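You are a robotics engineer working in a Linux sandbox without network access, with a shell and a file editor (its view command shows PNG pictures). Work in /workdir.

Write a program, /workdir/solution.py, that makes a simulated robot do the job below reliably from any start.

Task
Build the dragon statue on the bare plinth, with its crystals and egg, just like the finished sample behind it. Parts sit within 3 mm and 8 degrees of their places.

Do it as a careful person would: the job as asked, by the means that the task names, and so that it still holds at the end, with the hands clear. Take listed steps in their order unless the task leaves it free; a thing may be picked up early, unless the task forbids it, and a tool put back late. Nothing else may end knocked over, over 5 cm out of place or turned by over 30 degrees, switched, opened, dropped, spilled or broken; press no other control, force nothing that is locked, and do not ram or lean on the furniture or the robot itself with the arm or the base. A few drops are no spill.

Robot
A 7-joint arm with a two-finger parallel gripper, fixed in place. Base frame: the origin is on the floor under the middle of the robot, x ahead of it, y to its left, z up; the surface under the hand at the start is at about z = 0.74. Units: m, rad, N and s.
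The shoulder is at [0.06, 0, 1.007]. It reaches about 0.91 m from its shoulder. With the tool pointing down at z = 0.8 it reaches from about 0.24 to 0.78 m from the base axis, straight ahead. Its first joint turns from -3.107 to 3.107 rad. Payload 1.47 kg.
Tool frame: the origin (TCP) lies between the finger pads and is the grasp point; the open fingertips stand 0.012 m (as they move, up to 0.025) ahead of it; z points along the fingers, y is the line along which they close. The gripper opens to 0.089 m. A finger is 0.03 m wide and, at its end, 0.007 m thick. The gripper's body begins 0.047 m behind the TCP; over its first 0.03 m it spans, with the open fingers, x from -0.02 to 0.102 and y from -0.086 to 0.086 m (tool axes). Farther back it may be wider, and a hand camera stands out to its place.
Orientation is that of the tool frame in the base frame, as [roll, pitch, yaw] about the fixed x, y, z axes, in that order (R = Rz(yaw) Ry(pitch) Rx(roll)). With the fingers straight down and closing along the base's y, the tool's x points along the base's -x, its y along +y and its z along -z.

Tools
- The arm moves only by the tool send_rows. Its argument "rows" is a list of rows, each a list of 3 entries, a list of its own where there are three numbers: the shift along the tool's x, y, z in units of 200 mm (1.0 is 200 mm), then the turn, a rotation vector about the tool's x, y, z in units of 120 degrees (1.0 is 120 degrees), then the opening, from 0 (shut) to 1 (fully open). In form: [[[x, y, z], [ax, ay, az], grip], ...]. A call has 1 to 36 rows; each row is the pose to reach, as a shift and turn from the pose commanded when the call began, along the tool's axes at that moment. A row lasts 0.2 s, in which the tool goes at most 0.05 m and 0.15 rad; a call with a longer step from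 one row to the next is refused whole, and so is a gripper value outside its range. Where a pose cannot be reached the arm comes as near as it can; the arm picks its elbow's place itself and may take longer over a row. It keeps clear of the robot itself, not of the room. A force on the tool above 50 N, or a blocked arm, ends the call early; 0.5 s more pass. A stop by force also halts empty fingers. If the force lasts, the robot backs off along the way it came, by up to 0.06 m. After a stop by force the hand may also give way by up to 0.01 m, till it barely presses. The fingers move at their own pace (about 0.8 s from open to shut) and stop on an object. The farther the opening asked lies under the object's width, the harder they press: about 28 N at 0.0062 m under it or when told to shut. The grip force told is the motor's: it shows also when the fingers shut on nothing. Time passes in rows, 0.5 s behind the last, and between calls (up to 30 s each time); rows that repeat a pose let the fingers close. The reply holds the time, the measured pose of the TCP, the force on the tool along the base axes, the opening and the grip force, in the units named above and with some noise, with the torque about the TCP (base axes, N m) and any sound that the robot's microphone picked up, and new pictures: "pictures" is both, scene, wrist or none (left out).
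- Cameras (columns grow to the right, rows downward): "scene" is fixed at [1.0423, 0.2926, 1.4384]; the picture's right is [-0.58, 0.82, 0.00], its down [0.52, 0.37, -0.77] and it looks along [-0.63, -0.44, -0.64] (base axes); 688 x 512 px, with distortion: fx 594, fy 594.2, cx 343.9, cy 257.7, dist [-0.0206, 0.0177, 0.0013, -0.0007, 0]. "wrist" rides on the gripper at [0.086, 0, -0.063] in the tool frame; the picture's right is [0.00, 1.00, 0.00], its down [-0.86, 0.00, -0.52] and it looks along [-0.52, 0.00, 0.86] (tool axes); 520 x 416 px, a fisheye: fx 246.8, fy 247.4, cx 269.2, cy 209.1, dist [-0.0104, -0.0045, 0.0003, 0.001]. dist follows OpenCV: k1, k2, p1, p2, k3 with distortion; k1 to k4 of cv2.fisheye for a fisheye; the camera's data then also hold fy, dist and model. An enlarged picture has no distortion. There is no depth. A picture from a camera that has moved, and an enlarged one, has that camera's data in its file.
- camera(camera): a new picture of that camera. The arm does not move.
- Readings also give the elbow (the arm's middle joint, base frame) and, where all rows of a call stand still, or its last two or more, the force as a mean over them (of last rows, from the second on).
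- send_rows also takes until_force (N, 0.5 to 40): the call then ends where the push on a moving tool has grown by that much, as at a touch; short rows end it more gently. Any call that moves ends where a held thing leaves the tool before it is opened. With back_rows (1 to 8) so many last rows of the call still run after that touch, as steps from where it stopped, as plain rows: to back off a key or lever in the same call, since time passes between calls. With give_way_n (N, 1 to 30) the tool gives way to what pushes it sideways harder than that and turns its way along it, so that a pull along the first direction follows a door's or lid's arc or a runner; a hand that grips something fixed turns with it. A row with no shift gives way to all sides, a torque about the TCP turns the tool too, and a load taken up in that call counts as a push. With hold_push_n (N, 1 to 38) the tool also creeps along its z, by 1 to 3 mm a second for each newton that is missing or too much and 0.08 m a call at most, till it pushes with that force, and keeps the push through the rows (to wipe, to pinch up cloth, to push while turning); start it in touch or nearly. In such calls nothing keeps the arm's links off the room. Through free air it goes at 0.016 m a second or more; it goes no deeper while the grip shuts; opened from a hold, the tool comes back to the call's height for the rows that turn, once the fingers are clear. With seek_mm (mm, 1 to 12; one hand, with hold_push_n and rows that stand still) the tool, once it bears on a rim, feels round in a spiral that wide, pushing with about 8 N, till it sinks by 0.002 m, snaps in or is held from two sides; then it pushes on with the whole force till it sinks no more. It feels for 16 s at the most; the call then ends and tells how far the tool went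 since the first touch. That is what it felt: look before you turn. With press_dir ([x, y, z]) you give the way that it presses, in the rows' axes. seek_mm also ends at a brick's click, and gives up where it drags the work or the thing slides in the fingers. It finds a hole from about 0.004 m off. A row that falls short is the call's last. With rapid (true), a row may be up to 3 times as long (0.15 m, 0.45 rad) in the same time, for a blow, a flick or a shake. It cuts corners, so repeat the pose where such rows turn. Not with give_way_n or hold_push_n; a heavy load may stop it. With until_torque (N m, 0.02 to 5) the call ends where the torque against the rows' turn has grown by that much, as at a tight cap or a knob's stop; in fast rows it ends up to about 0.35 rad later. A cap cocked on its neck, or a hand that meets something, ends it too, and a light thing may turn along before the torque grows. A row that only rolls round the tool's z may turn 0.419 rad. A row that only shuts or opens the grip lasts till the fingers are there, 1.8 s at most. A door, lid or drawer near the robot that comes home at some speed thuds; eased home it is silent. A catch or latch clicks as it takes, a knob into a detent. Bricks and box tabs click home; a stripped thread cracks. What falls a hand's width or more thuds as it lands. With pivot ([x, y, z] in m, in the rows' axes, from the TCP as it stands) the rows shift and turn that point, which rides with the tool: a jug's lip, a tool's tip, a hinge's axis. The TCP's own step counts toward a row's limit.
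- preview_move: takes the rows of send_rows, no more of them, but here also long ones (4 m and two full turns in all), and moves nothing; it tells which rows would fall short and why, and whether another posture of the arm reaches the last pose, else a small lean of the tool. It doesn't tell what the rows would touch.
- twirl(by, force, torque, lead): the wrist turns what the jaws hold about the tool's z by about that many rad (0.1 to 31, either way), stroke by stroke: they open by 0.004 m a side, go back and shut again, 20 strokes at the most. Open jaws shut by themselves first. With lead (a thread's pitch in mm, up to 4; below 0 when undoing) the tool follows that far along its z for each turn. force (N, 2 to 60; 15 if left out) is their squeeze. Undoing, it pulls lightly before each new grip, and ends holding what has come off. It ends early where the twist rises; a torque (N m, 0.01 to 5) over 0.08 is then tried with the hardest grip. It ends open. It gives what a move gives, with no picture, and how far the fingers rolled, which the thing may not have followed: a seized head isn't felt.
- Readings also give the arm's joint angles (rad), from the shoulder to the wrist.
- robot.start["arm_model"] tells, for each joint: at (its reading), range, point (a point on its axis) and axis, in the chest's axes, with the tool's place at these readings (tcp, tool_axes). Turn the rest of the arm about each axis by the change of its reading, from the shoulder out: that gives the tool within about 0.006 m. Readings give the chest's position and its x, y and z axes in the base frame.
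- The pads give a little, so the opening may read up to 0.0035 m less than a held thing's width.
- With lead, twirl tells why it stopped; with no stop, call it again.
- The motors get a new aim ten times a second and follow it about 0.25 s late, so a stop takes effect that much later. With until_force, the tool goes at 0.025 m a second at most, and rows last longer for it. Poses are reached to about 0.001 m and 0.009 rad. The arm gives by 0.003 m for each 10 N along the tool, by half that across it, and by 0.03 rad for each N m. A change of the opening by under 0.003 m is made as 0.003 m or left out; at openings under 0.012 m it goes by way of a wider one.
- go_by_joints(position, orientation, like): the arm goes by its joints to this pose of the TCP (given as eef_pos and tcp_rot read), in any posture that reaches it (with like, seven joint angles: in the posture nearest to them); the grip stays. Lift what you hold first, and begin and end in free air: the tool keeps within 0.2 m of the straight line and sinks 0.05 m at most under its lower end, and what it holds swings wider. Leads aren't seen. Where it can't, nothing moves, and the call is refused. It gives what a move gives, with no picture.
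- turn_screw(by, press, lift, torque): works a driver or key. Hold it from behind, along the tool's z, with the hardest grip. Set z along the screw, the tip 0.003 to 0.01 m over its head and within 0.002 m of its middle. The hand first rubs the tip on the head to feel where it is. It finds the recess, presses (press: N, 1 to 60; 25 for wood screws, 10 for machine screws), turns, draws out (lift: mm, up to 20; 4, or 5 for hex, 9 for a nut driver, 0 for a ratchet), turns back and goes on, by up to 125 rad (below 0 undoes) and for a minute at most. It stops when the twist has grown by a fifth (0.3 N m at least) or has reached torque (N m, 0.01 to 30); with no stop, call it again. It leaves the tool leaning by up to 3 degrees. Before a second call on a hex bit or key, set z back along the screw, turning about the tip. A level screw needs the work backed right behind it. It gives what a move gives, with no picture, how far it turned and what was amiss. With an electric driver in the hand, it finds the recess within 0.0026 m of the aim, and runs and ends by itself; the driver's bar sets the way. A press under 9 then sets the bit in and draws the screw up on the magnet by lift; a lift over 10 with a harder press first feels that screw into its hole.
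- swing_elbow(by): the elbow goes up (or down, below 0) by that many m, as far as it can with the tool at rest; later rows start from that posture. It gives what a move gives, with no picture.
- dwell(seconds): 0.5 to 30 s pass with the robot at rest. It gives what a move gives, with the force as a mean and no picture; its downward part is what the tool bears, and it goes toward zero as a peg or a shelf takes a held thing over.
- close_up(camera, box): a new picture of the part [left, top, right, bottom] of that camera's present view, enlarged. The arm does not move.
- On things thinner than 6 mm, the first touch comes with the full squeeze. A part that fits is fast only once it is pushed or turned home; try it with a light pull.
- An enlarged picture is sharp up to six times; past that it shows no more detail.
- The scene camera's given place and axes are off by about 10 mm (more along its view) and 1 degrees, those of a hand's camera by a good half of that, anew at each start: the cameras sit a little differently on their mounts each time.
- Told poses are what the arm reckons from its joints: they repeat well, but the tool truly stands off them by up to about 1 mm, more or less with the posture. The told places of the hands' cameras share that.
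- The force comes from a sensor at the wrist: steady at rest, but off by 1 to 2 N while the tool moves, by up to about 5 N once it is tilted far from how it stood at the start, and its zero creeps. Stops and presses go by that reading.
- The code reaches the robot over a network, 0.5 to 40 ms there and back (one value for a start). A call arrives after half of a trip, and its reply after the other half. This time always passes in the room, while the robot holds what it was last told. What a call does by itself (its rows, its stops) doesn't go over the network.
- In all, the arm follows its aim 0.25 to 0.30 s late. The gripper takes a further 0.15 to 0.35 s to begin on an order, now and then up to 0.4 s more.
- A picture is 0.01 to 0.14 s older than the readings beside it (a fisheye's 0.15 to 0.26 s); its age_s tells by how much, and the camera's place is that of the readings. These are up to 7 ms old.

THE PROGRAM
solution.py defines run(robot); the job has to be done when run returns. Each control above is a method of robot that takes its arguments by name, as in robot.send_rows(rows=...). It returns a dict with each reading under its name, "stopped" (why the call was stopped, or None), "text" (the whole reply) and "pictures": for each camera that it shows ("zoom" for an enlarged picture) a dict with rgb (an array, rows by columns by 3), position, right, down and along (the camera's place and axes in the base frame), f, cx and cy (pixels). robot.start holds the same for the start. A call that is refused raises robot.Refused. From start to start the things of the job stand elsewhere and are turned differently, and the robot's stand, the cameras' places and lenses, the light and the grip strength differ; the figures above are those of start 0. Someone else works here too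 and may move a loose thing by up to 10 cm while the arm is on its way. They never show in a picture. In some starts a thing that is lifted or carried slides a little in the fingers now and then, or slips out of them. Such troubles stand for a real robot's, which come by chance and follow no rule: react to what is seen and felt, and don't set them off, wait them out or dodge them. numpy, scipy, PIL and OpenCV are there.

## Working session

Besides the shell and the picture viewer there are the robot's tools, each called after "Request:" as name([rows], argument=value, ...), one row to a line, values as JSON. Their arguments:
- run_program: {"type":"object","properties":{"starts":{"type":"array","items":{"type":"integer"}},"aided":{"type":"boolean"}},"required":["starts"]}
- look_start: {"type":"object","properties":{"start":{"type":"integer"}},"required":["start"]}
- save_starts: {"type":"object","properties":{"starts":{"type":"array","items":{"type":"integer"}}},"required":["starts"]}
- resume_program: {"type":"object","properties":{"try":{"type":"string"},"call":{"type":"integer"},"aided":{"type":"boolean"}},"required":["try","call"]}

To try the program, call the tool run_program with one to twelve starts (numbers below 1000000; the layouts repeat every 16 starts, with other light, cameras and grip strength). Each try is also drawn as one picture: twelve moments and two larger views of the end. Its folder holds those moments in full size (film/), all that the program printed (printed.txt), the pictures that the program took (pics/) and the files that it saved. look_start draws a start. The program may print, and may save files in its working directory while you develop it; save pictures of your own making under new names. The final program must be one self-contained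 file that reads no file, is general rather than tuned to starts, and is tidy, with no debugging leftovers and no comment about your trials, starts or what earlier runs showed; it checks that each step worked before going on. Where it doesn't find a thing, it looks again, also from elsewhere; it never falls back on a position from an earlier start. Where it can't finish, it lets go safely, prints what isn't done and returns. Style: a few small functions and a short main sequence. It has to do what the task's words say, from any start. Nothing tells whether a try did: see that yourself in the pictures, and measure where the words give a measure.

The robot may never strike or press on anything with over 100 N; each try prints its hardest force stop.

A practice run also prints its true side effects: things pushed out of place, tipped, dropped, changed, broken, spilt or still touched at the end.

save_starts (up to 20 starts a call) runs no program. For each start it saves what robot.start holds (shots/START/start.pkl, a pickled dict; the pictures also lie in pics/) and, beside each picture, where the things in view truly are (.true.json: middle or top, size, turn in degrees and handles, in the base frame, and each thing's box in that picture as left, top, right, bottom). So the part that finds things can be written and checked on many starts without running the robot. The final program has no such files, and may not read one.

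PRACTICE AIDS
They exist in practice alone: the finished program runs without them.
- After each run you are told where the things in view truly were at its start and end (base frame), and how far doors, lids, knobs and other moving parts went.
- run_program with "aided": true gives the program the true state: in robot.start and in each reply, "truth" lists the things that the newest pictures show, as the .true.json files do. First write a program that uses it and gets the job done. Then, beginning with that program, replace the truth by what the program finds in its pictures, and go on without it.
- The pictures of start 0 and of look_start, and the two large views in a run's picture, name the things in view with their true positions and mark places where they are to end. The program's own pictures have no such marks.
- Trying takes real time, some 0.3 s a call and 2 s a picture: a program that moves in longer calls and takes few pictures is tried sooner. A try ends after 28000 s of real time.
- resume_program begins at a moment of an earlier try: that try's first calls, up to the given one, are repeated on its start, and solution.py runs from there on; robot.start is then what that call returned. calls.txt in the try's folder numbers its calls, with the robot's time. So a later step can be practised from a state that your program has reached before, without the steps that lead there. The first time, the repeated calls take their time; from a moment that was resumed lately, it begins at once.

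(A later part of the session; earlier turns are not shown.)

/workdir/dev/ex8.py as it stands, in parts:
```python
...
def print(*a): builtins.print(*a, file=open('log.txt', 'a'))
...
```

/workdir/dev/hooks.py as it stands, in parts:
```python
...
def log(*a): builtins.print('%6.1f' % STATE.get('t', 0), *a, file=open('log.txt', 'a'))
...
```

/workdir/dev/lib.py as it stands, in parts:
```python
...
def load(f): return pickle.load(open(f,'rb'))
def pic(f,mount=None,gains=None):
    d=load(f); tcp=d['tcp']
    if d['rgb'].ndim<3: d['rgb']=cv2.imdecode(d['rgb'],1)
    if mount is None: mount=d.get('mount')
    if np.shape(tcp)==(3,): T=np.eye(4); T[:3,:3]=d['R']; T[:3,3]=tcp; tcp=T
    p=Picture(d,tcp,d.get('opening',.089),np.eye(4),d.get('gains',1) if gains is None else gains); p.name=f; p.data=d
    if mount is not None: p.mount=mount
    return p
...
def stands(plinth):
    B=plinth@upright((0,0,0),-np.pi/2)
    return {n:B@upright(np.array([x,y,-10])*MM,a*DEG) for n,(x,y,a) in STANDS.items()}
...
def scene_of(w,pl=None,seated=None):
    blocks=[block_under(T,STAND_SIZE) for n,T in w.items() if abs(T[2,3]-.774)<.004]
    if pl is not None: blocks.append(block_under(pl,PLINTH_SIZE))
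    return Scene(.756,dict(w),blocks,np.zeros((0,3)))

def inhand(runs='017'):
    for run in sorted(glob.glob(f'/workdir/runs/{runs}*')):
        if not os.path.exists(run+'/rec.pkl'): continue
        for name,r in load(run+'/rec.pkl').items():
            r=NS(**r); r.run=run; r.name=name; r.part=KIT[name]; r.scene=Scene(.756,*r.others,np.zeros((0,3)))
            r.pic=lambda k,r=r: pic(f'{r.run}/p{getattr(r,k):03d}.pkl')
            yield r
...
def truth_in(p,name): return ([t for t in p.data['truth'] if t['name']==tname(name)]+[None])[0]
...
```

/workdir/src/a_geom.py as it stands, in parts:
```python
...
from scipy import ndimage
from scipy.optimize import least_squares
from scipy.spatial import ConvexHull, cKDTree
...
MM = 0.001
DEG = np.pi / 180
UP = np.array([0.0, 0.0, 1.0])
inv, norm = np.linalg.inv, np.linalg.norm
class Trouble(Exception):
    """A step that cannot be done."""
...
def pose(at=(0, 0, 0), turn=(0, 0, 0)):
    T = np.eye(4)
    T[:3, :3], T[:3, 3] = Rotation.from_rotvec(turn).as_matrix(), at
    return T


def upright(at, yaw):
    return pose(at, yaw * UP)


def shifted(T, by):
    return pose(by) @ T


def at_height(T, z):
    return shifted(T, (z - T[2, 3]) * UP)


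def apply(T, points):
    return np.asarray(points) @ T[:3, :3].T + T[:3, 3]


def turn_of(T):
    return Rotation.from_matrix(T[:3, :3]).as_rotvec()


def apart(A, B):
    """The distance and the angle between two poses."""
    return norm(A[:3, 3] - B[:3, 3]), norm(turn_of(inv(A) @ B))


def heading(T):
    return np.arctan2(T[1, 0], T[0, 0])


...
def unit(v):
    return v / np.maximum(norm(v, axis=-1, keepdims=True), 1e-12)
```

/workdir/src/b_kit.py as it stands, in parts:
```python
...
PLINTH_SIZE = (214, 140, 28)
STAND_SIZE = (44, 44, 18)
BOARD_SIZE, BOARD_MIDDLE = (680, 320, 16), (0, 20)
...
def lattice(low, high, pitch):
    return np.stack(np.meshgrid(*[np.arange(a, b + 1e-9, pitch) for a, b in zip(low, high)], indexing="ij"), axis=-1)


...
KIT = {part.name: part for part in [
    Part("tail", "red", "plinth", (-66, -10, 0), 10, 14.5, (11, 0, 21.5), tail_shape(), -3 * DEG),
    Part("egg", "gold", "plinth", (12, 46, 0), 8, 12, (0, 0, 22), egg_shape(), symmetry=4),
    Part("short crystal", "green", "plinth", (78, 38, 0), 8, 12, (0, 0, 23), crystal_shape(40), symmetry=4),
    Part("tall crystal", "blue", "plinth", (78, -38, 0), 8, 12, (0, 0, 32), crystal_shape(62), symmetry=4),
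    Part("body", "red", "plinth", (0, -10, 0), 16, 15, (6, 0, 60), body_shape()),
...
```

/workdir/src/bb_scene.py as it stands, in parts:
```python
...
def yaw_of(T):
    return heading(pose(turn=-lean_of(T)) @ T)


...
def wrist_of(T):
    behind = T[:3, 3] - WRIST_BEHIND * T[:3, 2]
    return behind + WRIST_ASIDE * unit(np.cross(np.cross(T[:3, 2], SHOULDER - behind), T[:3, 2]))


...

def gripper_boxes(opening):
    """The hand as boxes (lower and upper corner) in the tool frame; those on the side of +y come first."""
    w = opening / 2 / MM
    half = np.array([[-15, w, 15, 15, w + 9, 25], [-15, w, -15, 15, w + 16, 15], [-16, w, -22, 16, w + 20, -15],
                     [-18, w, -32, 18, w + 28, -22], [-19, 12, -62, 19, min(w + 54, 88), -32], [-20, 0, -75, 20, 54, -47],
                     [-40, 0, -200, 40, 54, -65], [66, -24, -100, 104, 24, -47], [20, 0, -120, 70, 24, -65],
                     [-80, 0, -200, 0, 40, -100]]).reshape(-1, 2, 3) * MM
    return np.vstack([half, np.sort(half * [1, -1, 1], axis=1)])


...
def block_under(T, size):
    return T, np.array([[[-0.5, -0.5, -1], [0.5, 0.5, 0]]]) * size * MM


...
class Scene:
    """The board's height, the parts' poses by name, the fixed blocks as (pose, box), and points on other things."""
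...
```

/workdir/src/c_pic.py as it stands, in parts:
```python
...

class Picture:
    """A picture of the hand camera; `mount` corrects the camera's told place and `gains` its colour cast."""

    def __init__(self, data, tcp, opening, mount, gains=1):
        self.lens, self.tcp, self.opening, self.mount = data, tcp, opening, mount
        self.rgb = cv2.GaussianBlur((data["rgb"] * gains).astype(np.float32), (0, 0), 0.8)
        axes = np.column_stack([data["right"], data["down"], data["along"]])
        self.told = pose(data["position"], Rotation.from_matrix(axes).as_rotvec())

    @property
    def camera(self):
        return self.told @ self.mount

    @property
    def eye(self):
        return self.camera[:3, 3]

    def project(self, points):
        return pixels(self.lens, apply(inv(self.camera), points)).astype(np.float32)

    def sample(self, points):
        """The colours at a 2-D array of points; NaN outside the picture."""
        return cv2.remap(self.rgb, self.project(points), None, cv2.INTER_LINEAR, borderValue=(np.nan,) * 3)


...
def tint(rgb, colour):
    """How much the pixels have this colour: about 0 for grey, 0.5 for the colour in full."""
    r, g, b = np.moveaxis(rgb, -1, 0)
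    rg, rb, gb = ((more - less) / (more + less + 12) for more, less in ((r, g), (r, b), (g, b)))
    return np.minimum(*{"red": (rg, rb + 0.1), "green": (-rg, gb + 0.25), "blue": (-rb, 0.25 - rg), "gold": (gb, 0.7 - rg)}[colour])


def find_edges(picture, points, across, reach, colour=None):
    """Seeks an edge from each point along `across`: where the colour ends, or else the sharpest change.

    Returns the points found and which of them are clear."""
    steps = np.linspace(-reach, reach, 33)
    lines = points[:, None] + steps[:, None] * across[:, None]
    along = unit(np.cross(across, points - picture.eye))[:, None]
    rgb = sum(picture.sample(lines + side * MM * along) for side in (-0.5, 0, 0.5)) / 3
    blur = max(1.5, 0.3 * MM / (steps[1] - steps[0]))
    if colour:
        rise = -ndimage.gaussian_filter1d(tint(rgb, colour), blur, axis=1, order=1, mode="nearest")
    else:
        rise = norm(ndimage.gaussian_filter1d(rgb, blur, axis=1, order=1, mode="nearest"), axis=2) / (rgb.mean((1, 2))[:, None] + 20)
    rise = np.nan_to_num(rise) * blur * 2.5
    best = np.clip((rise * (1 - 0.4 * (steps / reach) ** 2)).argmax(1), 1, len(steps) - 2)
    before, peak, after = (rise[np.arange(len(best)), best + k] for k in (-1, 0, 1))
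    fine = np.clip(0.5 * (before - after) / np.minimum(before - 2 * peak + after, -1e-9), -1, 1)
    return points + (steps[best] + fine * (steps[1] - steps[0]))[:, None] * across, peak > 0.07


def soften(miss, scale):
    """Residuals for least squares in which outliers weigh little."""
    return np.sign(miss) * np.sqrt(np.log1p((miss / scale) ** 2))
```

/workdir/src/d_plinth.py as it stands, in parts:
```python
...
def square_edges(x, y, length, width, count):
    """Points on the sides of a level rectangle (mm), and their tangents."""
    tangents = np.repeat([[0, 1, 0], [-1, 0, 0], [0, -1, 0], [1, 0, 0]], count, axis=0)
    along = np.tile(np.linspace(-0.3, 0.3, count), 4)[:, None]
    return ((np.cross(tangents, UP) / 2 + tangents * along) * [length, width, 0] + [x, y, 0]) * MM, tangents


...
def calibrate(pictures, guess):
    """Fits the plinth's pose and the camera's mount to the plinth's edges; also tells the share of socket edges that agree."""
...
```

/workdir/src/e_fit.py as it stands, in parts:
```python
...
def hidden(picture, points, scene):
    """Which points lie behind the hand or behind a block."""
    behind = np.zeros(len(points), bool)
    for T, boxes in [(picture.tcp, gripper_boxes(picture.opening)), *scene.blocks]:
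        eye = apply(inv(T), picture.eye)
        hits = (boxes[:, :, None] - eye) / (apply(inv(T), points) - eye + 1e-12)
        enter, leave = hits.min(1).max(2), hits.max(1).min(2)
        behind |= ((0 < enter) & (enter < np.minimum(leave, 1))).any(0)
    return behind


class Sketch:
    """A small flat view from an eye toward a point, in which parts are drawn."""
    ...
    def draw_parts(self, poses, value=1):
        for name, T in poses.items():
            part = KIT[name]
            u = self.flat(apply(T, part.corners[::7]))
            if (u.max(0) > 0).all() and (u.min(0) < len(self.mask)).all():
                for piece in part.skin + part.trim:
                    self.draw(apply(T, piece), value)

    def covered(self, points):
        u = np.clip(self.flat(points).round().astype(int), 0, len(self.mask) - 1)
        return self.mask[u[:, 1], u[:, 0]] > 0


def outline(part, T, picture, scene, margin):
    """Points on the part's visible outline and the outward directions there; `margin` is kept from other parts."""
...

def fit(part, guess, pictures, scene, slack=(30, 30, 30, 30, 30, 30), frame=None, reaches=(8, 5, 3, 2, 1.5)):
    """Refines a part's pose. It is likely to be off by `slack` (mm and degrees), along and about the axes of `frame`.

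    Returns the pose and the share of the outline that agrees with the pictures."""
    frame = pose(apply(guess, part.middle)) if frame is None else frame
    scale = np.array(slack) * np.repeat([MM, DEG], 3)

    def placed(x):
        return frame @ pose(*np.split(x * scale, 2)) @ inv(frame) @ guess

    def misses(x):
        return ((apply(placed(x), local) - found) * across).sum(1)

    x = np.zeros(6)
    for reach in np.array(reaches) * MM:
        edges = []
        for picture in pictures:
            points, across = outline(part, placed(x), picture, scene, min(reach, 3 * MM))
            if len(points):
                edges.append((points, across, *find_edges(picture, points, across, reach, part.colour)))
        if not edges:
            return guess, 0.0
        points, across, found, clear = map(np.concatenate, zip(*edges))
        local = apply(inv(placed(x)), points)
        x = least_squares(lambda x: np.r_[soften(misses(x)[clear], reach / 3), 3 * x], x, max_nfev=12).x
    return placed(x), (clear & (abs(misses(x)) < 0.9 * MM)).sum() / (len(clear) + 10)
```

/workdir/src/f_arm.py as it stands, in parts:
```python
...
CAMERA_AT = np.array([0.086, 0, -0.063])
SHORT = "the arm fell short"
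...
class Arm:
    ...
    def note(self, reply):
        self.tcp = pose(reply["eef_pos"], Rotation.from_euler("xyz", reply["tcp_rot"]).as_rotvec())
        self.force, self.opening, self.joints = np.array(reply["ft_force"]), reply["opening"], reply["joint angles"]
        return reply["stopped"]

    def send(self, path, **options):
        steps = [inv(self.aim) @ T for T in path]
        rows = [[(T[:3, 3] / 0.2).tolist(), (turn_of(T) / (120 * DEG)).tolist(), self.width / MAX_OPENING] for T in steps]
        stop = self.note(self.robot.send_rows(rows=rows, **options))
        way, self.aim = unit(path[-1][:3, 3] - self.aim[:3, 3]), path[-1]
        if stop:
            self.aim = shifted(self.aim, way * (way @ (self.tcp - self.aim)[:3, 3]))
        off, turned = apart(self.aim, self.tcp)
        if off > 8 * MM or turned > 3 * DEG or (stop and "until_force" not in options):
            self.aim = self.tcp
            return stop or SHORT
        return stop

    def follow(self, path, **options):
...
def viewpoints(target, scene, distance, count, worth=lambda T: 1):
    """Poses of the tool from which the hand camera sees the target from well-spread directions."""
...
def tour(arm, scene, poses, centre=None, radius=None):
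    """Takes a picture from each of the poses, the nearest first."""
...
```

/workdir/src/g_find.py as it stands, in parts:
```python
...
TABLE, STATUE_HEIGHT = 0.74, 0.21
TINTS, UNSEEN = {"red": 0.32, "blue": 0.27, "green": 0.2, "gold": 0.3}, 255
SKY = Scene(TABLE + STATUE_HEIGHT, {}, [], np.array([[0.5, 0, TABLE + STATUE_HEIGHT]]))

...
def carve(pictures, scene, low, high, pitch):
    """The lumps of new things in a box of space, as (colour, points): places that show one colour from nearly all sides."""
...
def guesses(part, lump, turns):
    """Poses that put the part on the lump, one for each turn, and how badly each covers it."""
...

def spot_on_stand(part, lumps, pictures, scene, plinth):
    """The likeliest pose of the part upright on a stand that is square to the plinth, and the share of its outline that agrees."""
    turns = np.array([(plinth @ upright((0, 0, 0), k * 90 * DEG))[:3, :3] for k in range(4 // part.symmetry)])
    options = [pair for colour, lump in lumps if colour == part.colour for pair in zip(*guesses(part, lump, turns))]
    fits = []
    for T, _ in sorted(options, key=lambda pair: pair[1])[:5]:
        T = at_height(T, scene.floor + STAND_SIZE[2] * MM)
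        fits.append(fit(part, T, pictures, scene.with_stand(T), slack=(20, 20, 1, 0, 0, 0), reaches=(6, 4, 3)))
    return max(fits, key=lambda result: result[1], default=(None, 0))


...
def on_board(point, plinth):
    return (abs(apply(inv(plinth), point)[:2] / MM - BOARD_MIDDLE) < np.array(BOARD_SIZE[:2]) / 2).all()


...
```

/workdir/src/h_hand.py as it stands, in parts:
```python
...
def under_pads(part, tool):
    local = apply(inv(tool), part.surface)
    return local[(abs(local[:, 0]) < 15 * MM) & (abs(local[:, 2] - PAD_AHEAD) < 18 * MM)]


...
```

View /workdir/v/a.png

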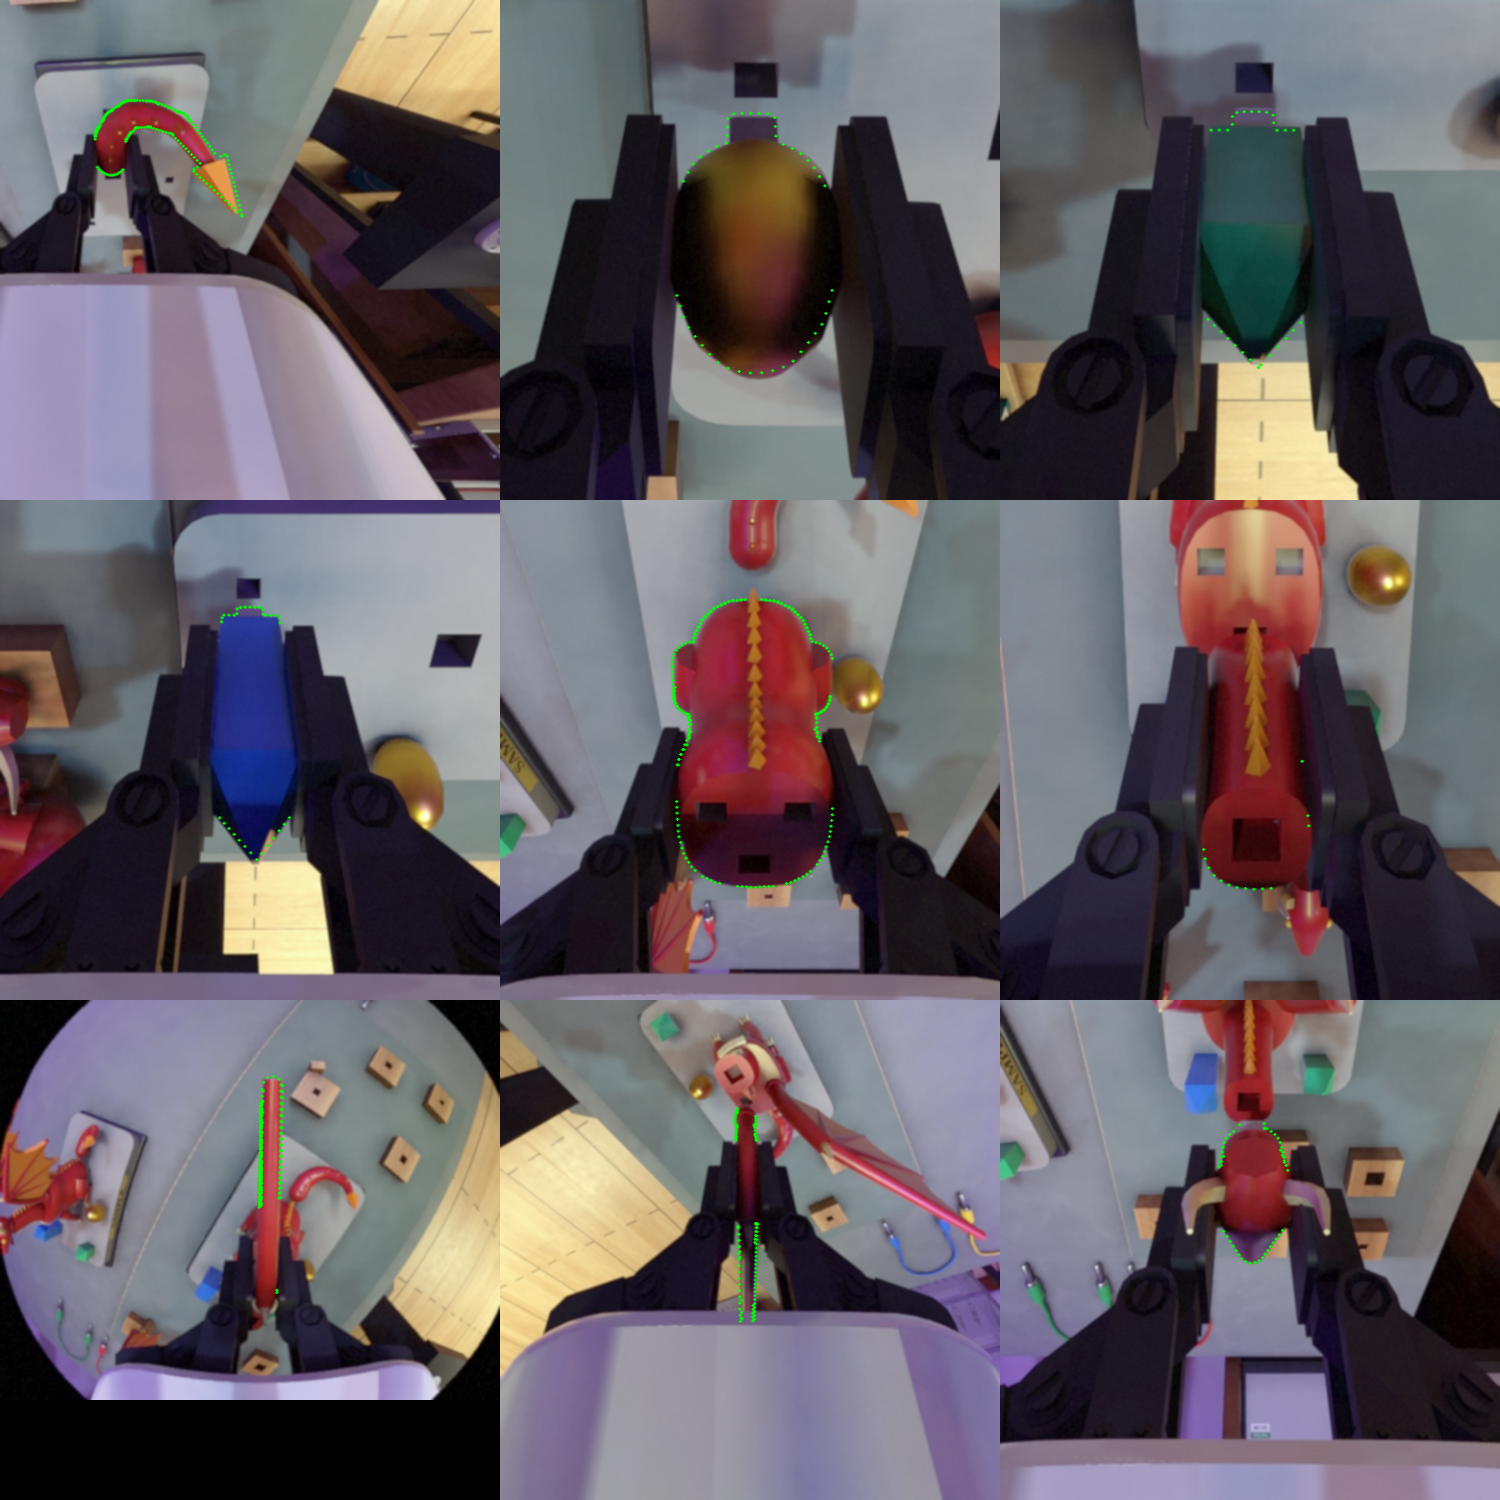

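```bash
cd /workdir && cat > dev/t24.py <<'EOF'
from lib import *
for f in sorted(glob.glob('shots/*/start.pkl'),key=lambda f:int(f.split('/')[1])):
    s=load(f); c=s['pictures']['scene']; print(f.split('/')[1],np.array(c['position']),np.array(c['along']),round(c['f']),np.array(s['joint angles']),end=' | ' if int(f.split('/')[1])%2==0 else '\n')
EOF
python3 dev/t24.py
cat > dev/t25.py <<'EOF'
from lib import *
for run in sorted(glob.glob('runs/017*')):
    pl,m=load(run+'/cal.pkl'); pics=[pic(f'{run}/p{k:03d}.pkl') for k in range(8,20)]
    sc=Scene(pl[2,3]-.028,{},[block_under(pl,PLINTH_SIZE)],np.zeros((0,3))); t=time.time()
    box = apply(pl, [[-0.38, -0.38, -0.024], [0.38, 0.2, 0.18]])
    L=carve(pics,sc,box.min(0),box.max(0),4*MM); L=[(c,p) for c,p in L if on_board(p.mean(0),pl)]
    out=run[-2:]+' %d lumps'%len(L); st=stands(pl)
    for n,part in KIT.items():
        if part.colour!='red': continue
        turns=np.array([(pl@upright((0,0,0),k*90*DEG))[:3,:3] for k in range(4//part.symmetry)]); good=[];bad=[];yaw=[]
        for c,l in L:
            if c!=part.colour: continue
            for T,cost in zip(*guesses(part,l,turns)):
                mine=norm(l.mean(0)-apply(st[n],part.centre_of_mass))<.02
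                (bad if not mine else good if apart(T,st[n])[1]<.1 else yaw).append(cost/MM)
        out+=' | %s %.1f y%.1f o%.1f'%(n[:4],min(good+[99]),min(yaw+[99]),min(bad+[99]))
    print(out)
EOF
python3 dev/t25.py
```

```text
0 [1.04 0.29 1.44] [-0.63 -0.44 -0.64] 594 [-0.72 -0.23  0.14  2.07  0.03  1.3   2.55] | 1 [ 0.7  -0.66  1.59] [-0.29  0.51 -0.81] 513 [-1.68 -1.05  0.84  2.13  0.73  1.8   2.16]
2 [ 0.94 -0.49  1.6 ] [-0.48  0.35 -0.81] 500 [-0.64 -0.31  0.3   2.17  0.1   1.28  2.77] | 3 [0.68 0.44 1.55] [-0.32 -0.56 -0.77] 521 [-0.59 -0.08  0.04  1.82  0.    1.4   2.6 ]
4 [0.14 0.45 1.49] [ 0.33 -0.63 -0.7 ] 646 [-0.68 -0.22  0.02  2.03  0.    1.33  2.48] | 5 [0.44 0.54 1.4 ] [ 0.09 -0.81 -0.58] 587 [-0.59  0.03 -0.07  1.9   0.    1.22  2.49]
6 [0.91 0.08 1.61] [-0.53 -0.25 -0.81] 583 [ 0.81 -0.15 -0.32  2.1  -0.05  1.19 -2.63] | 7 [ 0.74 -0.74  1.51] [-0.3   0.62 -0.73] 523 [ 1.2  -0.44 -0.71  2.19 -0.29  1.3  -2.52]
8 [0.73 0.41 1.52] [-0.32 -0.61 -0.72] 551 [ 1.27 -0.95 -0.99  2.22 -0.75  1.58 -2.6 ] | 9 [ 0.07 -0.74  1.34] [ 0.57  0.66 -0.49] 629 [-0.93 -0.51 -0.01  2.2  -0.    1.45  2.21]
10 [ 0.7  -0.58  1.62] [-0.24  0.48 -0.84] 514 [ 1.35 -0.77 -0.88  2.01 -0.58  1.67 -2.57] | 11 [0.84 0.27 1.56] [-0.47 -0.45 -0.76] 577 [ 1.32 -0.88 -0.95  2.2  -0.68  1.56 -2.53]
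12 [ 0.27 -0.65  1.57] [ 0.35  0.57 -0.75] 549 [ 1.19 -0.57 -0.52  2.11 -0.27  1.54 -2.39] | 13 [0.89 0.19 1.61] [-0.46 -0.36 -0.81] 557 [-0.8  -0.24  0.27  1.88  0.06  1.49  2.6 ]
14 [ 0.8  -0.64  1.55] [-0.31  0.56 -0.77] 508 [-1.23  0.04  0.45  1.73 -0.02  1.37  2.36] | 15 [ 1.09 -0.42  1.38] [-0.78  0.27 -0.57] 639 [ 1.5  -0.77 -0.89  2.16 -0.57  1.53 -2.34]
40 10 lumps | tail 7.4 y11.7 o9.9 | body 5.1 y5.2 o9.2 | neck 4.6 y4.5 o5.5 | righ 4.7 y14.9 o14.3 | left 5.3 y13.4 o13.9 | head 5.4 y5.9 o6.4
41 10 lumps | tail 6.1 y11.9 o10.2 | body 5.0 y6.1 o8.0 | neck 4.3 y4.8 o5.5 | righ 4.9 y14.8 o13.6 | left 6.7 y15.0 o14.6 | head 5.1 y5.3 o7.0
42 10 lumps | tail 6.2 y12.0 o9.6 | body 5.0 y5.7 o8.5 | neck 4.9 y5.6 o5.2 | righ 4.7 y15.3 o14.1 | left 6.3 y14.5 o14.2 | head 5.2 y5.5 o7.1
43 10 lumps | tail 6.0 y11.2 o10.5 | body 4.6 y5.9 o9.3 | neck 5.5 y5.0 o6.1 | righ 4.8 y14.8 o13.8 | left 6.0 y14.5 o13.6 | head 4.9 y5.5 o7.9
44 11 lumps | tail 6.4 y12.8 o10.0 | body 5.1 y6.0 o8.7 | neck 6.4 y5.5 o5.4 | righ 4.9 y15.2 o12.3 | left 7.0 y15.6 o15.1 | head 5.4 y5.5 o7.2
45 10 lumps | tail 6.2 y11.9 o9.3 | body 5.1 y5.5 o8.8 | neck 5.4 y5.6 o5.8 | righ 5.2 y14.8 o13.5 | left 6.0 y15.1 o14.4 | head 4.9 y5.3 o7.2
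46 9 lumps | tail 6.4 y12.7 o9.8 | body 6.0 y5.9 o9.9 | neck 4.9 y5.9 o5.8 | righ 4.8 y15.3 o13.7 | left 5.7 y15.7 o14.2 | head 4.9 y5.5 o7.6
47 10 lumps | tail 6.6 y9.7 o10.6 | body 4.8 y5.8 o9.8 | neck 4.6 y4.9 o5.2 | righ 5.3 y14.0 o14.4 | left 5.6 y13.8 o12.5 | head 5.1 y5.3 o7.2
```

```bash
cd /workdir && python3 - <<'EOF'
def sub(f,a,b):
    s=open(f).read(); assert s.count(a)==1,(f,a); open(f,'w').write(s.replace(a,b))
# edges: colour ends, or dark gives way to light
s=open('src/c_pic.py').read()
i=s.index('def find_edges('); j=s.index('def soften(')
s=s[:i]+'''def find_edges(picture, points, across, reach, colour=None):
    """Seeks an edge from each point along `across`: where the colour or the dark ends, or else the sharpest change.

    Returns the points found and which of them are clear."""
    steps = np.linspace(-reach, reach, 33)
    lines = points[:, None] + steps[:, None] * across[:, None]
    along = unit(np.cross(across, points - picture.eye))[:, None]
    rgb = sum(picture.sample(lines + side * MM * along) for side in (-0.5, 0, 0.5)) / 3
    blur = max(1.5, 0.3 * MM / (steps[1] - steps[0]))

    def slope(values):
        return np.nan_to_num(ndimage.gaussian_filter1d(values, blur, axis=1, order=1, mode="nearest")) * blur * 2.5

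    if colour:
        rise = DARK * np.maximum(slope(np.log(rgb.max(2) + 25)), 0) - slope(tint(rgb, colour))
    else:
        rise = norm(slope(rgb), axis=2) / (np.nan_to_num(rgb).mean((1, 2))[:, None] + 20)
    best = np.clip((rise * (1 - 0.4 * (steps / reach) ** 2)).argmax(1), 1, len(steps) - 2)
    before, peak, after = (rise[np.arange(len(best)), best + k] for k in (-1, 0, 1))
    fine = np.clip(0.5 * (before - after) / np.minimum(before - 2 * peak + after, -1e-9), -1, 1)
    return points + (steps[best] + fine * (steps[1] - steps[0]))[:, None] * across, peak > 0.07


'''+s[j:]
s=s.replace('class Picture:','DARK = 0.4\n\n\nclass Picture:')
open('src/c_pic.py','w').write(s)
s=open('src/e_fit.py').read()
s=s.replace('''    """Which points lie behind the hand or behind a block."""
    behind = np.zeros(len(points), bool)
    for T, boxes in [(picture.tcp, gripper_boxes(picture.opening)), *scene.blocks]:''','''    """Which points show against the hand or lie behind a block."""
    behind = np.zeros(len(points), bool)
    for (T, boxes), depth in [((picture.tcp, gripper_boxes(picture.opening)), np.inf), *((block, 1) for block in scene.blocks)]:''').replace('np.minimum(leave, 1)','np.minimum(leave, depth)')
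s=s.replace('''def fit(part, guess''','''def socket_rims(part, T, picture, scene):
    """Points on the visible rims of the part's sockets, and the directions across them."""
    points, tangents = np.zeros((2, 0, 3))
    for child in KIT.values():
        if child.parent == part.name and unit(apply(inv(T), picture.eye) - np.array(child.socket) * MM)[2] > 0.3:
            rim, along = square_edges(*child.socket[:2], *[child.peg_width + 0.3] * 2, 4)
            points, tangents = np.vstack([points, apply(T, rim + child.socket[2] * MM * UP)]), np.vstack([tangents, along @ T[:3, :3].T])
    if not len(points):
        return points, tangents
    sketch = Sketch(picture.eye, apply(T, part.middle), 1.5 * part.radius, 200)
    sketch.draw_parts({name: P for name, P in scene.poses.items() if name != part.parent})
    keep = ~sketch.covered(points) & ~hidden(picture, points, scene) & np.isfinite(picture.sample(points[None])[0, :, 0])
    return points[keep], unit(np.cross(tangents, points - picture.eye))[keep]


def fit(part, guess''')
s=s.replace('''            points, across = outline(part, placed(x), picture, scene, min(reach, 3 * MM))
            if len(points):
                edges.append((points, across, *find_edges(picture, points, across, reach, part.colour)))
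''','''            for (points, across), colour in [(outline(part, placed(x), picture, scene, min(reach, 3 * MM)), part.colour),
                                             (socket_rims(part, placed(x), picture, scene), None)]:
                if len(points):
                    edges.append((points, across, *find_edges(picture, points, across, reach, colour)))
''').replace('3 * x], x, max_nfev','3 * soften(x, 1)], x, max_nfev')
open('src/e_fit.py','w').write(s)
EOF
cat > dev/t26.py <<'EOF'
from lib import *
import lib
for a in sys.argv[2:]:
    if '=' in a: setattr(lib,a.split('=')[0],eval(a.split('=')[1]))
def contact(part,tool):
    u=under_pads(part,tool); return np.mean([u[s*u[:,1]>(s*u[:,1]).max()-.7*MM].mean(0) for s in (1,-1)],0)
SL=getattr(lib,'SL',(0.7,0.3,3,2.5,3,2)); RE=getattr(lib,'RE',(6,4,2.5,1.5,1.5))
R={}; ims=[]
for r in inhand():
    part=r.part; p0=r.pic('open'); t0=truth_in(p0,r.name); mid=apply(inv(r.start),t0['centre']); c=contact(part,inv(r.held)); row=[]
    for k in ('open','hover'):
        p=r.pic(k); G=p.tcp@r.held; F=upright(apply(p.tcp,c),yaw_of(p.tcp)); T,s=fit(part,G,[p],r.scene,slack=SL,frame=F,reaches=RE)
        t=truth_in(p,r.name); tip=[0,0,-part.peg_length*MM]; A=F[:3,:3].T
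        row+=[A@(apply(T,tip)-apply(G,tip))/MM,A@turn_of(T@inv(G))/DEG,s]
    row+=[A@(t['centre']-apply(G,mid))/MM,A@(apply(T,mid)-apply(G,mid))/MM,t['yaw']+90,t['tilt']]
    R.setdefault(r.name,[]).append((r.run[-2:],*row))
np.set_printoptions(precision=1,sign=' ',floatmode='fixed')
for n,rows in R.items():
    rms=lambda k: np.sqrt((np.array([x[k] for x in rows])**2).mean(0))
    print('%-13s null tip'%n,rms(1),'rot',rms(2),'%.2f'%min(x[3] for x in rows),'| hover tip',rms(4),'rot',rms(5),'%.2f'%min(x[6] for x in rows),'mid err',np.sqrt((np.array([x[8]-x[7] for x in rows])**2).mean(0)))
    if n.split()[0] in sys.argv[1]:
        for x in rows: print('    ',x[0],'tip',x[4],'rot',x[5],'%.2f'%x[6],'mid true',x[7],'est',x[8],'yaw',x[9],'tilt',x[10])
EOF
python3 dev/t26.py tail,egg,neck & python3 dev/t26.py none DARK=0 > v/o2.txt; wait; cat v/o2.txt
```

```text
tail          null tip [ 0.6  0.7  1.0] rot [ 0.3  0.4  0.8] 0.85 | hover tip [ 0.9  0.9  0.9] rot [ 2.4  1.2  1.1] 0.88 mid err [ 0.6  1.0  1.2]
     40 tip [ 1.5 -1.3 -0.3] rot [-4.2 -0.6  0.9] 0.92 mid true [ 0.7  1.9  1.6] est [ 1.5  1.3  1.0] yaw 0.0 tilt 4
     41 tip [ 0.5 -0.2 -0.9] rot [-0.2 -1.9 -0.3] 0.90 mid true [ 0.1  0.7  1.0] est [-0.8 -0.1 -0.5] yaw 0.0 tilt 1
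     42 tip [ 0.6 -0.2 -0.8] rot [ 0.3 -0.3 -1.6] 0.92 mid true [-0.1  0.9  1.1] est [-0.1 -0.7 -0.9] yaw 0.0 tilt 1
     43 tip [-0.8  0.8  1.5] rot [ 2.4  0.9 -1.8] 0.89 mid true [ 0.4 -0.8  0.7] est [-0.8 -0.9  0.7] yaw 0.0 tilt 3
     44 tip [ 0.2  0.8 -1.2] rot [ 1.6  0.6  0.3] 0.93 mid true [ 0.9  0.4 -0.3] est [ 0.7 -0.2 -1.7] yaw 1.0 tilt 2
     45 tip [ 1.2 -0.9 -0.9] rot [-2.8 -1.6  1.5] 0.92 mid true [ 0.7  3.2  2.2] est [ 0.7  1.0  0.2] yaw 1.0 tilt 4
     46 tip [ 0.7 -0.1 -0.8] rot [-0.9 -1.1  0.6] 0.88 mid true [ 0.2  1.2 -0.0] est [ 0.2  0.5 -0.3] yaw 0.0 tilt 1
     47 tip [-0.5  1.5  0.7] rot [ 3.6  1.4 -0.7] 0.89 mid true [ 0.1 -0.9 -0.1] est [ 0.1 -0.6 -0.6] yaw 0.0 tilt 4
egg           null tip [ 0.2  0.9  0.7] rot [ 0.2  0.1  0.0] 0.80 | hover tip [ 0.3  0.7  0.9] rot [ 1.0  0.7  0.1] 0.56 mid err [ 0.6  0.7  0.7]
     40 tip [-0.1 -1.8 -0.5] rot [-2.1  0.4 -0.2] 0.78 mid true [-1.4  0.1 -0.7] est [ 0.0 -0.9 -0.5] yaw 0.0 tilt 2
     41 tip [-0.4 -0.2  0.3] rot [-0.3  0.8 -0.1] 0.75 mid true [-0.3 -0.3 -0.6] est [-0.0 -0.1  0.3] yaw 0.0 tilt 0
     42 tip [-0.2 -0.2  0.6] rot [-0.4  0.4 -0.0] 0.76 mid true [ 0.0  0.6  0.0] est [ 0.0  0.0  0.6] yaw 0.0 tilt 0
     43 tip [-0.3 -0.6  1.4] rot [-1.7  0.5  0.0] 0.75 mid true [-0.9  0.5  0.8] est [-0.1  0.1  1.4] yaw 0.0 tilt 3
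     44 tip [-0.1 -0.1  0.4] rot [-0.1  0.3 -0.0] 0.81 mid true [ 0.0  0.1  0.2] est [ 0.0 -0.0  0.4] yaw 0.0 tilt 0
     45 tip [-0.1 -0.2 -1.0] rot [-0.2  0.2 -0.1] 0.56 mid true [ 0.0  1.3 -0.1] est [ 0.0 -0.2 -1.0] yaw 0.0 tilt 2
     46 tip [-0.7 -0.4  0.6] rot [-0.6  1.4 -0.2] 0.75 mid true [-0.9 -0.5  0.2] est [-0.2 -0.2  0.6] yaw 0.0 tilt 0
     47 tip [-0.4  0.3  1.3] rot [ 0.2  0.7  0.1] 0.77 mid true [ 0.0  0.7  0.0] est [-0.1  0.3  1.3] yaw 0.0 tilt 0
short crystal null tip [ 0.2  0.8  0.5] rot [ 0.2  0.3  0.4] 0.75 | hover tip [ 0.4  0.5  0.6] rot [ 1.0  0.6  0.1] 0.43 mid err [ 0.4  0.8  0.8]
tall crystal  null tip [ 1.0  0.4  1.2] rot [ 0.2  1.1  0.7] 0.78 | hover tip [ 0.8  0.7  0.8] rot [ 0.7  0.9  0.1] 0.51 mid err [ 0.4  0.7  1.3]
body          null tip [ 0.5  0.7  0.7] rot [ 0.4  0.5  0.2] 0.93 | hover tip [ 1.3  0.7  1.1] rot [ 0.3  0.9  0.2] 0.88 mid err [ 0.9  0.4  1.8]
neck          null tip [ 0.7  0.5  1.7] rot [ 0.2  1.2  0.4] 0.76 | hover tip [ 0.4  0.6  0.7] rot [ 1.0  0.7  0.1] 0.26 mid err [ 1.2  1.1  2.3]
     40 tip [-0.5 -1.4  0.5] rot [-2.5  0.7 -0.3] 0.71 mid true [ 0.3  1.3  0.9] est [-0.1 -0.1  0.6] yaw 0.0 tilt 2
     41 tip [ 0.7  0.1 -0.1] rot [ 0.2 -1.2  0.1] 0.71 mid true [-0.4  0.7  0.9] est [ 0.0 -0.0 -0.1] yaw 0.0 tilt 0
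     42 tip [-0.5  0.0 -0.9] rot [ 0.0  1.0  0.0] 0.73 mid true [-2.3 -0.3 -0.8] est [-0.0  0.0 -1.0] yaw 1.0 tilt 1
     44 tip [ 0.1  0.0  0.1] rot [ 0.0 -0.2 -0.0] 0.26 mid true [ 1.6 -1.2 -4.8] est [-0.0 -0.0  0.1] yaw -5.0 tilt 1
     45 tip [-0.0 -0.2 -1.2] rot [-0.4  0.1 -0.0] 0.67 mid true [-0.0 -2.0  1.2] est [ 0.0 -0.0 -1.2] yaw 0.0 tilt 1
     47 tip [ 0.1 -0.1  0.5] rot [-0.1 -0.2 -0.0] 0.61 mid true [-1.0  0.5  1.0] est [-0.0 -0.0  0.6] yaw 0.0 tilt 0
right wing    null tip [ 0.3  0.8  1.1] rot [ 0.4  0.3  0.4] 0.92 | hover tip [ 1.3  1.2  0.9] rot [ 1.1  1.4  0.8] 0.72 mid err [ 0.8  0.6  1.7]
left wing     null tip [ 0.4  0.6  1.5] rot [ 0.3  0.4  0.7] 0.83 | hover tip [ 1.0  0.7  0.8] rot [ 0.7  0.8  0.8] 0.69 mid err [ 0.8  0.7  0.8]
head          null tip [ 0.2  0.7  0.5] rot [ 1.1  0.5  0.6] 0.78 | hover tip [ 0.2  1.4  0.7] rot [ 2.2  0.4  0.9] 0.71 mid err [ 0.7  0.3  0.9]
tail          null tip [ 0.7  0.7  1.1] rot [ 0.4  0.5  0.8] 0.85 | hover tip [ 0.7  0.9  1.0] rot [ 2.5  1.1  1.2] 0.86 mid err [ 0.7  1.2  1.5]
egg           null tip [ 0.1  0.5  0.6] rot [ 0.3  0.1  0.0] 0.29 | hover tip [ 0.2  0.1  0.9] rot [ 0.2  0.3  0.0] 0.38 mid err [ 0.6  0.6  0.7]
short crystal null tip [ 0.2  0.8  0.5] rot [ 0.2  0.3  0.5] 0.70 | hover tip [ 0.2  0.4  0.9] rot [ 0.9  0.4  0.1] 0.29 mid err [ 0.4  0.8  1.1]
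tall crystal  null tip [ 0.8  0.3  2.7] rot [ 0.2  0.9  0.7] 0.75 | hover tip [ 0.9  0.7  0.9] rot [ 0.8  1.1  0.1] 0.41 mid err [ 0.4  0.7  1.3]
body          null tip [ 0.6  0.7  0.8] rot [ 0.4  0.7  0.3] 0.92 | hover tip [ 1.4  0.8  1.2] rot [ 0.3  0.9  0.3] 0.82 mid err [ 0.9  0.4  1.9]
neck          null tip [ 0.6  0.4  1.8] rot [ 0.1  1.2  0.4] 0.64 | hover tip [ 0.4  0.5  1.3] rot [ 1.0  0.8  0.1] 0.26 mid err [ 1.2  1.1  2.7]
right wing    null tip [ 0.4  0.9  1.2] rot [ 0.4  0.2  0.3] 0.90 | hover tip [ 1.4  1.4  1.5] rot [ 1.3  1.4  0.7] 0.61 mid err [ 0.8  0.6  2.6]
left wing     null tip [ 0.2  0.5  2.4] rot [ 0.3  0.3  0.8] 0.74 | hover tip [ 1.2  0.8  1.2] rot [ 0.9  1.0  0.8] 0.53 mid err [ 0.8  0.7  1.1]
head          null tip [ 0.2  0.7  0.5] rot [ 1.1  0.4  0.5] 0.76 | hover tip [ 0.3  1.2  0.5] rot [ 1.9  0.4  0.2] 0.40 mid err [ 0.7  0.5  0.7]
```

```bash
cd /workdir && cp -r src dev/src_ctx4a && python3 - <<'EOF'
def sub(f,a,b):
    s=open(f).read(); assert s.count(a)==1,(f,a); open(f,'w').write(s.replace(a,b))
# ---- scene
s=open('src/bb_scene.py').read()
i=s.index('def gripper_boxes(')
s=s[:i]+'''def fingertip(opening):
    """How far the fingertips stand ahead of the TCP: they swing on links, and so draw back as they open."""
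    return np.sqrt((55 * MM) ** 2 - (opening / 2 - 8.6 * MM) ** 2) - 30 * MM


def gripper_boxes(opening):
    """The hand as boxes (lower and upper corner) in the tool frame; those on the side of +y come first."""
    w, tip = opening / 2 / MM, fingertip(opening) / MM
    half = np.array([[-15, w, tip - 10, 15, w + 9, tip], [-15, w, -15, 15, w + 16, tip - 10], [-16, w, -22, 16, w + 20, -15],
                     [-18, w, -32, 18, w + 28, -22], [-19, 12, -62, 19, min(w + 54, 88), -32], [-20, 0, -75, 20, 54, -47],
                     [-40, 0, -200, 40, 54, -65], [66, -24, -100, 104, 24, -47], [20, 0, -120, 70, 24, -65],
                     [-80, 0, -200, 0, 40, -100]]).reshape(-1, 2, 3) * MM
    return np.vstack([half, np.sort(half * [1, -1, 1], axis=1)])


def box_corners(boxes):
    return boxes[:, np.array(list(np.ndindex(2, 2, 2))), [0, 1, 2]].reshape(-1, 3)


def box_gap(points, boxes):
    """The least distance between points and boxes, below 0 inside, up to 3 cm."""
    points = points[((points > boxes.min((0, 1)) - 0.03) & (points < boxes.max((0, 1)) + 0.03)).all(1)]
    gaps = np.maximum(boxes[:, :1] - points, points - boxes[:, 1:])
    return (norm(np.maximum(gaps, 0), axis=2) + np.minimum(gaps.max(2), 0)).min(initial=0.03)


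def hand_clearance(T, opening, points):
    local = apply(inv(T), points)
    local[:, 1] = abs(local[:, 1])
    return box_gap(local, gripper_boxes(opening)[:10])


def block_under(T, size):
    return T, np.array([[[-0.5, -0.5, -1], [0.5, 0.5, 0]]]) * size * MM


def block_rim(T, box):
    top = lattice(box[0, 0] * [1, 1, 0], box[0, 1], 2 * MM)[:, :, 0]
    return apply(T, np.vstack([top[0], top[-1], top[:, 0], top[:, -1]]))


@dataclass(frozen=True)
class Scene:
    """The floor's height, the parts' poses by name, the blocks as (pose, box) by name, and points on other things."""
    floor: float
    poses: dict
    blocks: dict
    clutter: np.ndarray

    def without(self, name):
        return replace(self, poses={other: T for other, T in self.poses.items() if other != name})

    def with_part(self, name, T):
        return replace(self, poses={**self.poses, name: T})

    def with_block(self, name, T, size=STAND_SIZE):
        return replace(self, blocks={**self.blocks, name: block_under(T, size)})

    def with_clutter(self, *clouds):
        return replace(self, clutter=np.vstack([self.clutter, *clouds]))

    @cached_property
    def things(self):
        return np.vstack([self.clutter, *(apply(T, KIT[name].surface) for name, T in self.poses.items())])

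    @cached_property
    def points(self):
        return np.vstack([self.things, *(block_rim(*block) for block in self.blocks.values())])

    @cached_property
    def tree(self):
        return cKDTree(self.points)

    def ground_gap(self, points):
        """How near the points come to the floor and to the blocks, up to 3 cm."""
        return min([points[:, 2].min() - self.floor, *(box_gap(apply(inv(T), points), box) for T, box in self.blocks.values())])

    def gap(self, points):
        return min(self.ground_gap(points), self.tree.query(points, distance_upper_bound=0.03)[0].min())

    def clearance(self, T, opening, load=None):
        """How near the hand and the wrist come to anything, and the points that the hand carries, up to 3 cm."""
        return min(self.ground_gap(apply(T, box_corners(gripper_boxes(opening)))), hand_clearance(T, opening, self.points),
                   self.tree.query(wrist_of(T))[0] - 0.06, np.inf if load is None else self.gap(apply(T, load)))


'''
open('src/bb_scene.py','w').write(s)
sub('src/e_fit.py','for block in scene.blocks)]','for block in scene.blocks.values())]')
sub('src/f_arm.py','''        stop = self.note(self.robot.send_rows(rows=rows, **options))
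        way, self.aim = unit(path[-1][:3, 3] - self.aim[:3, 3]), path[-1]
        if stop:
            self.aim = shifted(self.aim, way * (way @ (self.tcp - self.aim)[:3, 3]))
        off, turned = apart(self.aim, self.tcp)
        if off > 8 * MM or turned > 3 * DEG or (stop and "until_force" not in options):
            self.aim = self.tcp
            return stop or SHORT
        return stop
''','''        reply = self.robot.send_rows(rows=rows, **options)
        stop = self.note(reply) or (SHORT if "out of reach" in reply["text"] else None)
        way, self.aim = unit(path[-1][:3, 3] - self.aim[:3, 3]), path[-1]
        if stop and "on the row's line" in stop:
            self.aim = shifted(self.aim, way * (way @ (self.tcp - self.aim)[:3, 3]))
        if stop and (apart(self.aim, self.tcp)[0] > 4 * MM or "on the row's line" not in stop):
            self.aim = self.tcp
        return stop
''')
sub('src/a_geom.py','''def heading(T):''','''def halfway(A, B):
    return A @ pose((inv(A) @ B)[:3, 3] / 2, turn_of(inv(A) @ B) / 2)


def tilt_of(T):
    return np.arccos(np.clip(T[2, 2], -1, 1))


def heading(T):''')
s=open('src/g_find.py').read()
s=s.replace('SKY = Scene(TABLE + STATUE_HEIGHT, {}, [],','SKY = Scene(TABLE + STATUE_HEIGHT, {}, {},')
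s=s[:s.index('def spot_on_stand(')]+'''def quarter_turns(T, count=4):
    return [T @ upright((0, 0, 0), k * 90 * DEG) for k in range(count)]


def best_fit(part, guesses, pictures, scene, **options):
    return max((fit(part, T, pictures, scene, **options) for T in guesses), key=lambda result: result[1])


def overview(arm, plinth):
    """Pictures of the whole board and of what stands behind it, and the box of space that they cover."""
    pictures = []
    for x, y, count in [(-0.22, 0.02, 5), (0.22, 0.02, 5), (0.12, -0.22, 2)]:
        pictures += tour(arm, SKY, viewpoints(apply(plinth, [x, y, 0]), SKY, 0.3, count))
    box = apply(plinth, [[-0.42, -0.38, -0.024], [0.42, 0.22, 0.18]])
    return pictures, box.min(0), box.max(0)


def survey(arm, plinth):
    """The scene with each part on its stand, square to the plinth; what stands off the board is clutter."""
    board = plinth @ pose(np.array([*BOARD_MIDDLE, -PLINTH_SIZE[2]]) * MM)
    scene = Scene(board[2, 3] - BOARD_SIZE[2] * MM, {}, {}, np.zeros((0, 3)))
    scene = scene.with_block("board", board, BOARD_SIZE).with_block("plinth", plinth, PLINTH_SIZE)
    pictures, low, high = overview(arm, plinth)
    lumps, around = [], []
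    for colour, lump in carve(pictures, scene, low, high, 4 * MM):
        on_board = (abs(apply(inv(board), lump.mean(0))[:2]) < np.array(BOARD_SIZE[:2]) / 2 * MM).all()
        (lumps if on_board else around).append((colour, lump))
    turns, parts = np.array(quarter_turns(plinth))[:, :3, :3], list(KIT.values())
    costs = np.array([[guesses(part, lump, turns)[1].min() + (colour != part.colour) for colour, lump in lumps] for part in parts])
    for i, k in zip(*linear_sum_assignment(costs)):
        if costs[i, k] < 1:
            ways = [at_height(T, board[2, 3] + STAND_SIZE[2] * MM) for T in guesses(parts[i], lumps[k][1], turns[:4 // parts[i].symmetry])[0]]
            T, _ = best_fit(parts[i], ways, pictures, scene, slack=(20, 20, 1, 0, 0, 0), reaches=(6, 4, 3))
            scene = scene.with_part(parts[i].name, T).with_block(parts[i].name, T)
    return scene.with_clutter(*(lump[::3] for _, lump in around))


def measure_plinth(arm, scene, plinth):
    """Measures the plinth and calibrates the hand camera once more, from near by."""
    pictures = tour(arm, scene, viewpoints(plinth[:3, 3], scene, 0.19, 8), plinth[:3, 3], 0.125)
    better, mount, share = calibrate(pictures, plinth)
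    if share > 0.6:
        plinth, arm.mount = better, mount
    return plinth


def in_view(points, eye, others):
    """The share of the points that show against no part."""
    centre = points.mean(0)
    sketch = Sketch(eye, centre, norm(points - centre, axis=1).max(), 60)
    sketch.draw_parts(others.poses)
    return 1 - sketch.covered(points).mean()


def look_at(arm, others, points, count):
    """Close pictures of the thing that these points lie on."""
    scene, centre = others.with_clutter(points), (points.min(0) + points.max(0)) / 2
    radius = norm(points - centre, axis=1).max()
    poses = viewpoints(centre, scene, 0.15 + radius, count, lambda T: 0.1 + in_view(points[::5], apply(T, CAMERA_AT), others))
    return tour(arm, scene, poses, centre, radius + 0.012)


def locate(arm, others, part, guess):
    """Measures the part's pose, trying each way that its peg can sit; also tells the share of its outline that agrees."""
    pictures = look_at(arm, others, apply(guess, part.surface), 3)
    return best_fit(part, quarter_turns(guess, 4 // part.symmetry), pictures, others, slack=(20, 20, 20, 15, 15, 5))


def identify(arm, others, part, lump):
    """Measures the pose of a part that lies anyhow where the lump is; also tells the share of its outline that agrees."""
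    pictures = look_at(arm, others, lump, 6)
    low, high = lump.min(0) - 0.015, lump.max(0) + 0.015
    finer = [points for colour, points in carve(pictures, others, low, high, 2.5 * MM) if colour == part.colour]
    poses, costs = guesses(part, np.vstack(finer or [lump]), Rotation.random(4000, random_state=0).as_matrix())
    tried = []
    for T in poses[np.argsort(costs)]:
        if len(tried) < 30 and all(apart(T, other)[1] > 25 * DEG for other in tried):
            tried.append(T)
    rough = sorted((fit(part, T, pictures, others, reaches=(10, 7, 4)) for T in tried), key=lambda result: -result[1])
    return best_fit(part, [T for T, _ in rough[:6]], pictures, others, reaches=(6, 4, 3, 2, 1.5))


def search(arm, others, part, near, plinth):
    """Looks for a lost part, first near a point and then all over the board."""
    for everywhere in (False, True):
        if everywhere:
            pictures, low, high = overview(arm, plinth)
        else:
            centre = np.r_[near[:2], plinth[2, 3]]
            pictures, low, high = tour(arm, SKY, viewpoints(centre, SKY, 0.26, 6)), centre - 0.17, centre + 0.17
        lumps = [lump for colour, lump in carve(pictures, others, np.r_[low[:2], others.floor + 2 * MM], high, 4 * MM) if colour == part.colour]
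        for lump in sorted(lumps, key=len, reverse=True)[:4]:
            T, share = identify(arm, others, part, lump)
            if share > SURE:
                return T
    raise Trouble(f"the {part.name} was not found")


'''
s=s.replace('TINTS, UNSEEN =','SURE = 0.55\nTINTS, UNSEEN =')
open('src/g_find.py','w').write(s)
sub('src/a_geom.py','import least_squares','import least_squares, linear_sum_assignment')
sub('dev/lib.py','''    blocks=[block_under(T,STAND_SIZE) for n,T in w.items() if abs(T[2,3]-.774)<.004]
    if pl is not None: blocks.append(block_under(pl,PLINTH_SIZE))
    return Scene(.756,dict(w),blocks,np.zeros((0,3)))''','''    blocks={n:block_under(T,STAND_SIZE) for n,T in w.items() if abs(T[2,3]-.774)<.004}
    if pl is not None: blocks['plinth']=block_under(pl,PLINTH_SIZE); blocks['board']=block_under(pl@pose((0,.02,-.028)),BOARD_SIZE)
    return Scene(.74,dict(w),blocks,np.zeros((0,3)))''')
sub('dev/lib.py','Scene(.756,*r.others,np.zeros((0,3)))','Scene(.74,r.others[0],r.others[1] if isinstance(r.others[1],dict) else dict(enumerate(r.others[1])),np.zeros((0,3)))')
EOF
grep -rh "as much as was asked" runs/010_start1/*.txt | head -1 | grep -o "stopped.*" | cut -c1-250
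```

```text
stopped in row 19: the force on the tool changed by as much as was asked; the commanded pose now lies on the row's line, as far along as the tool got 
```

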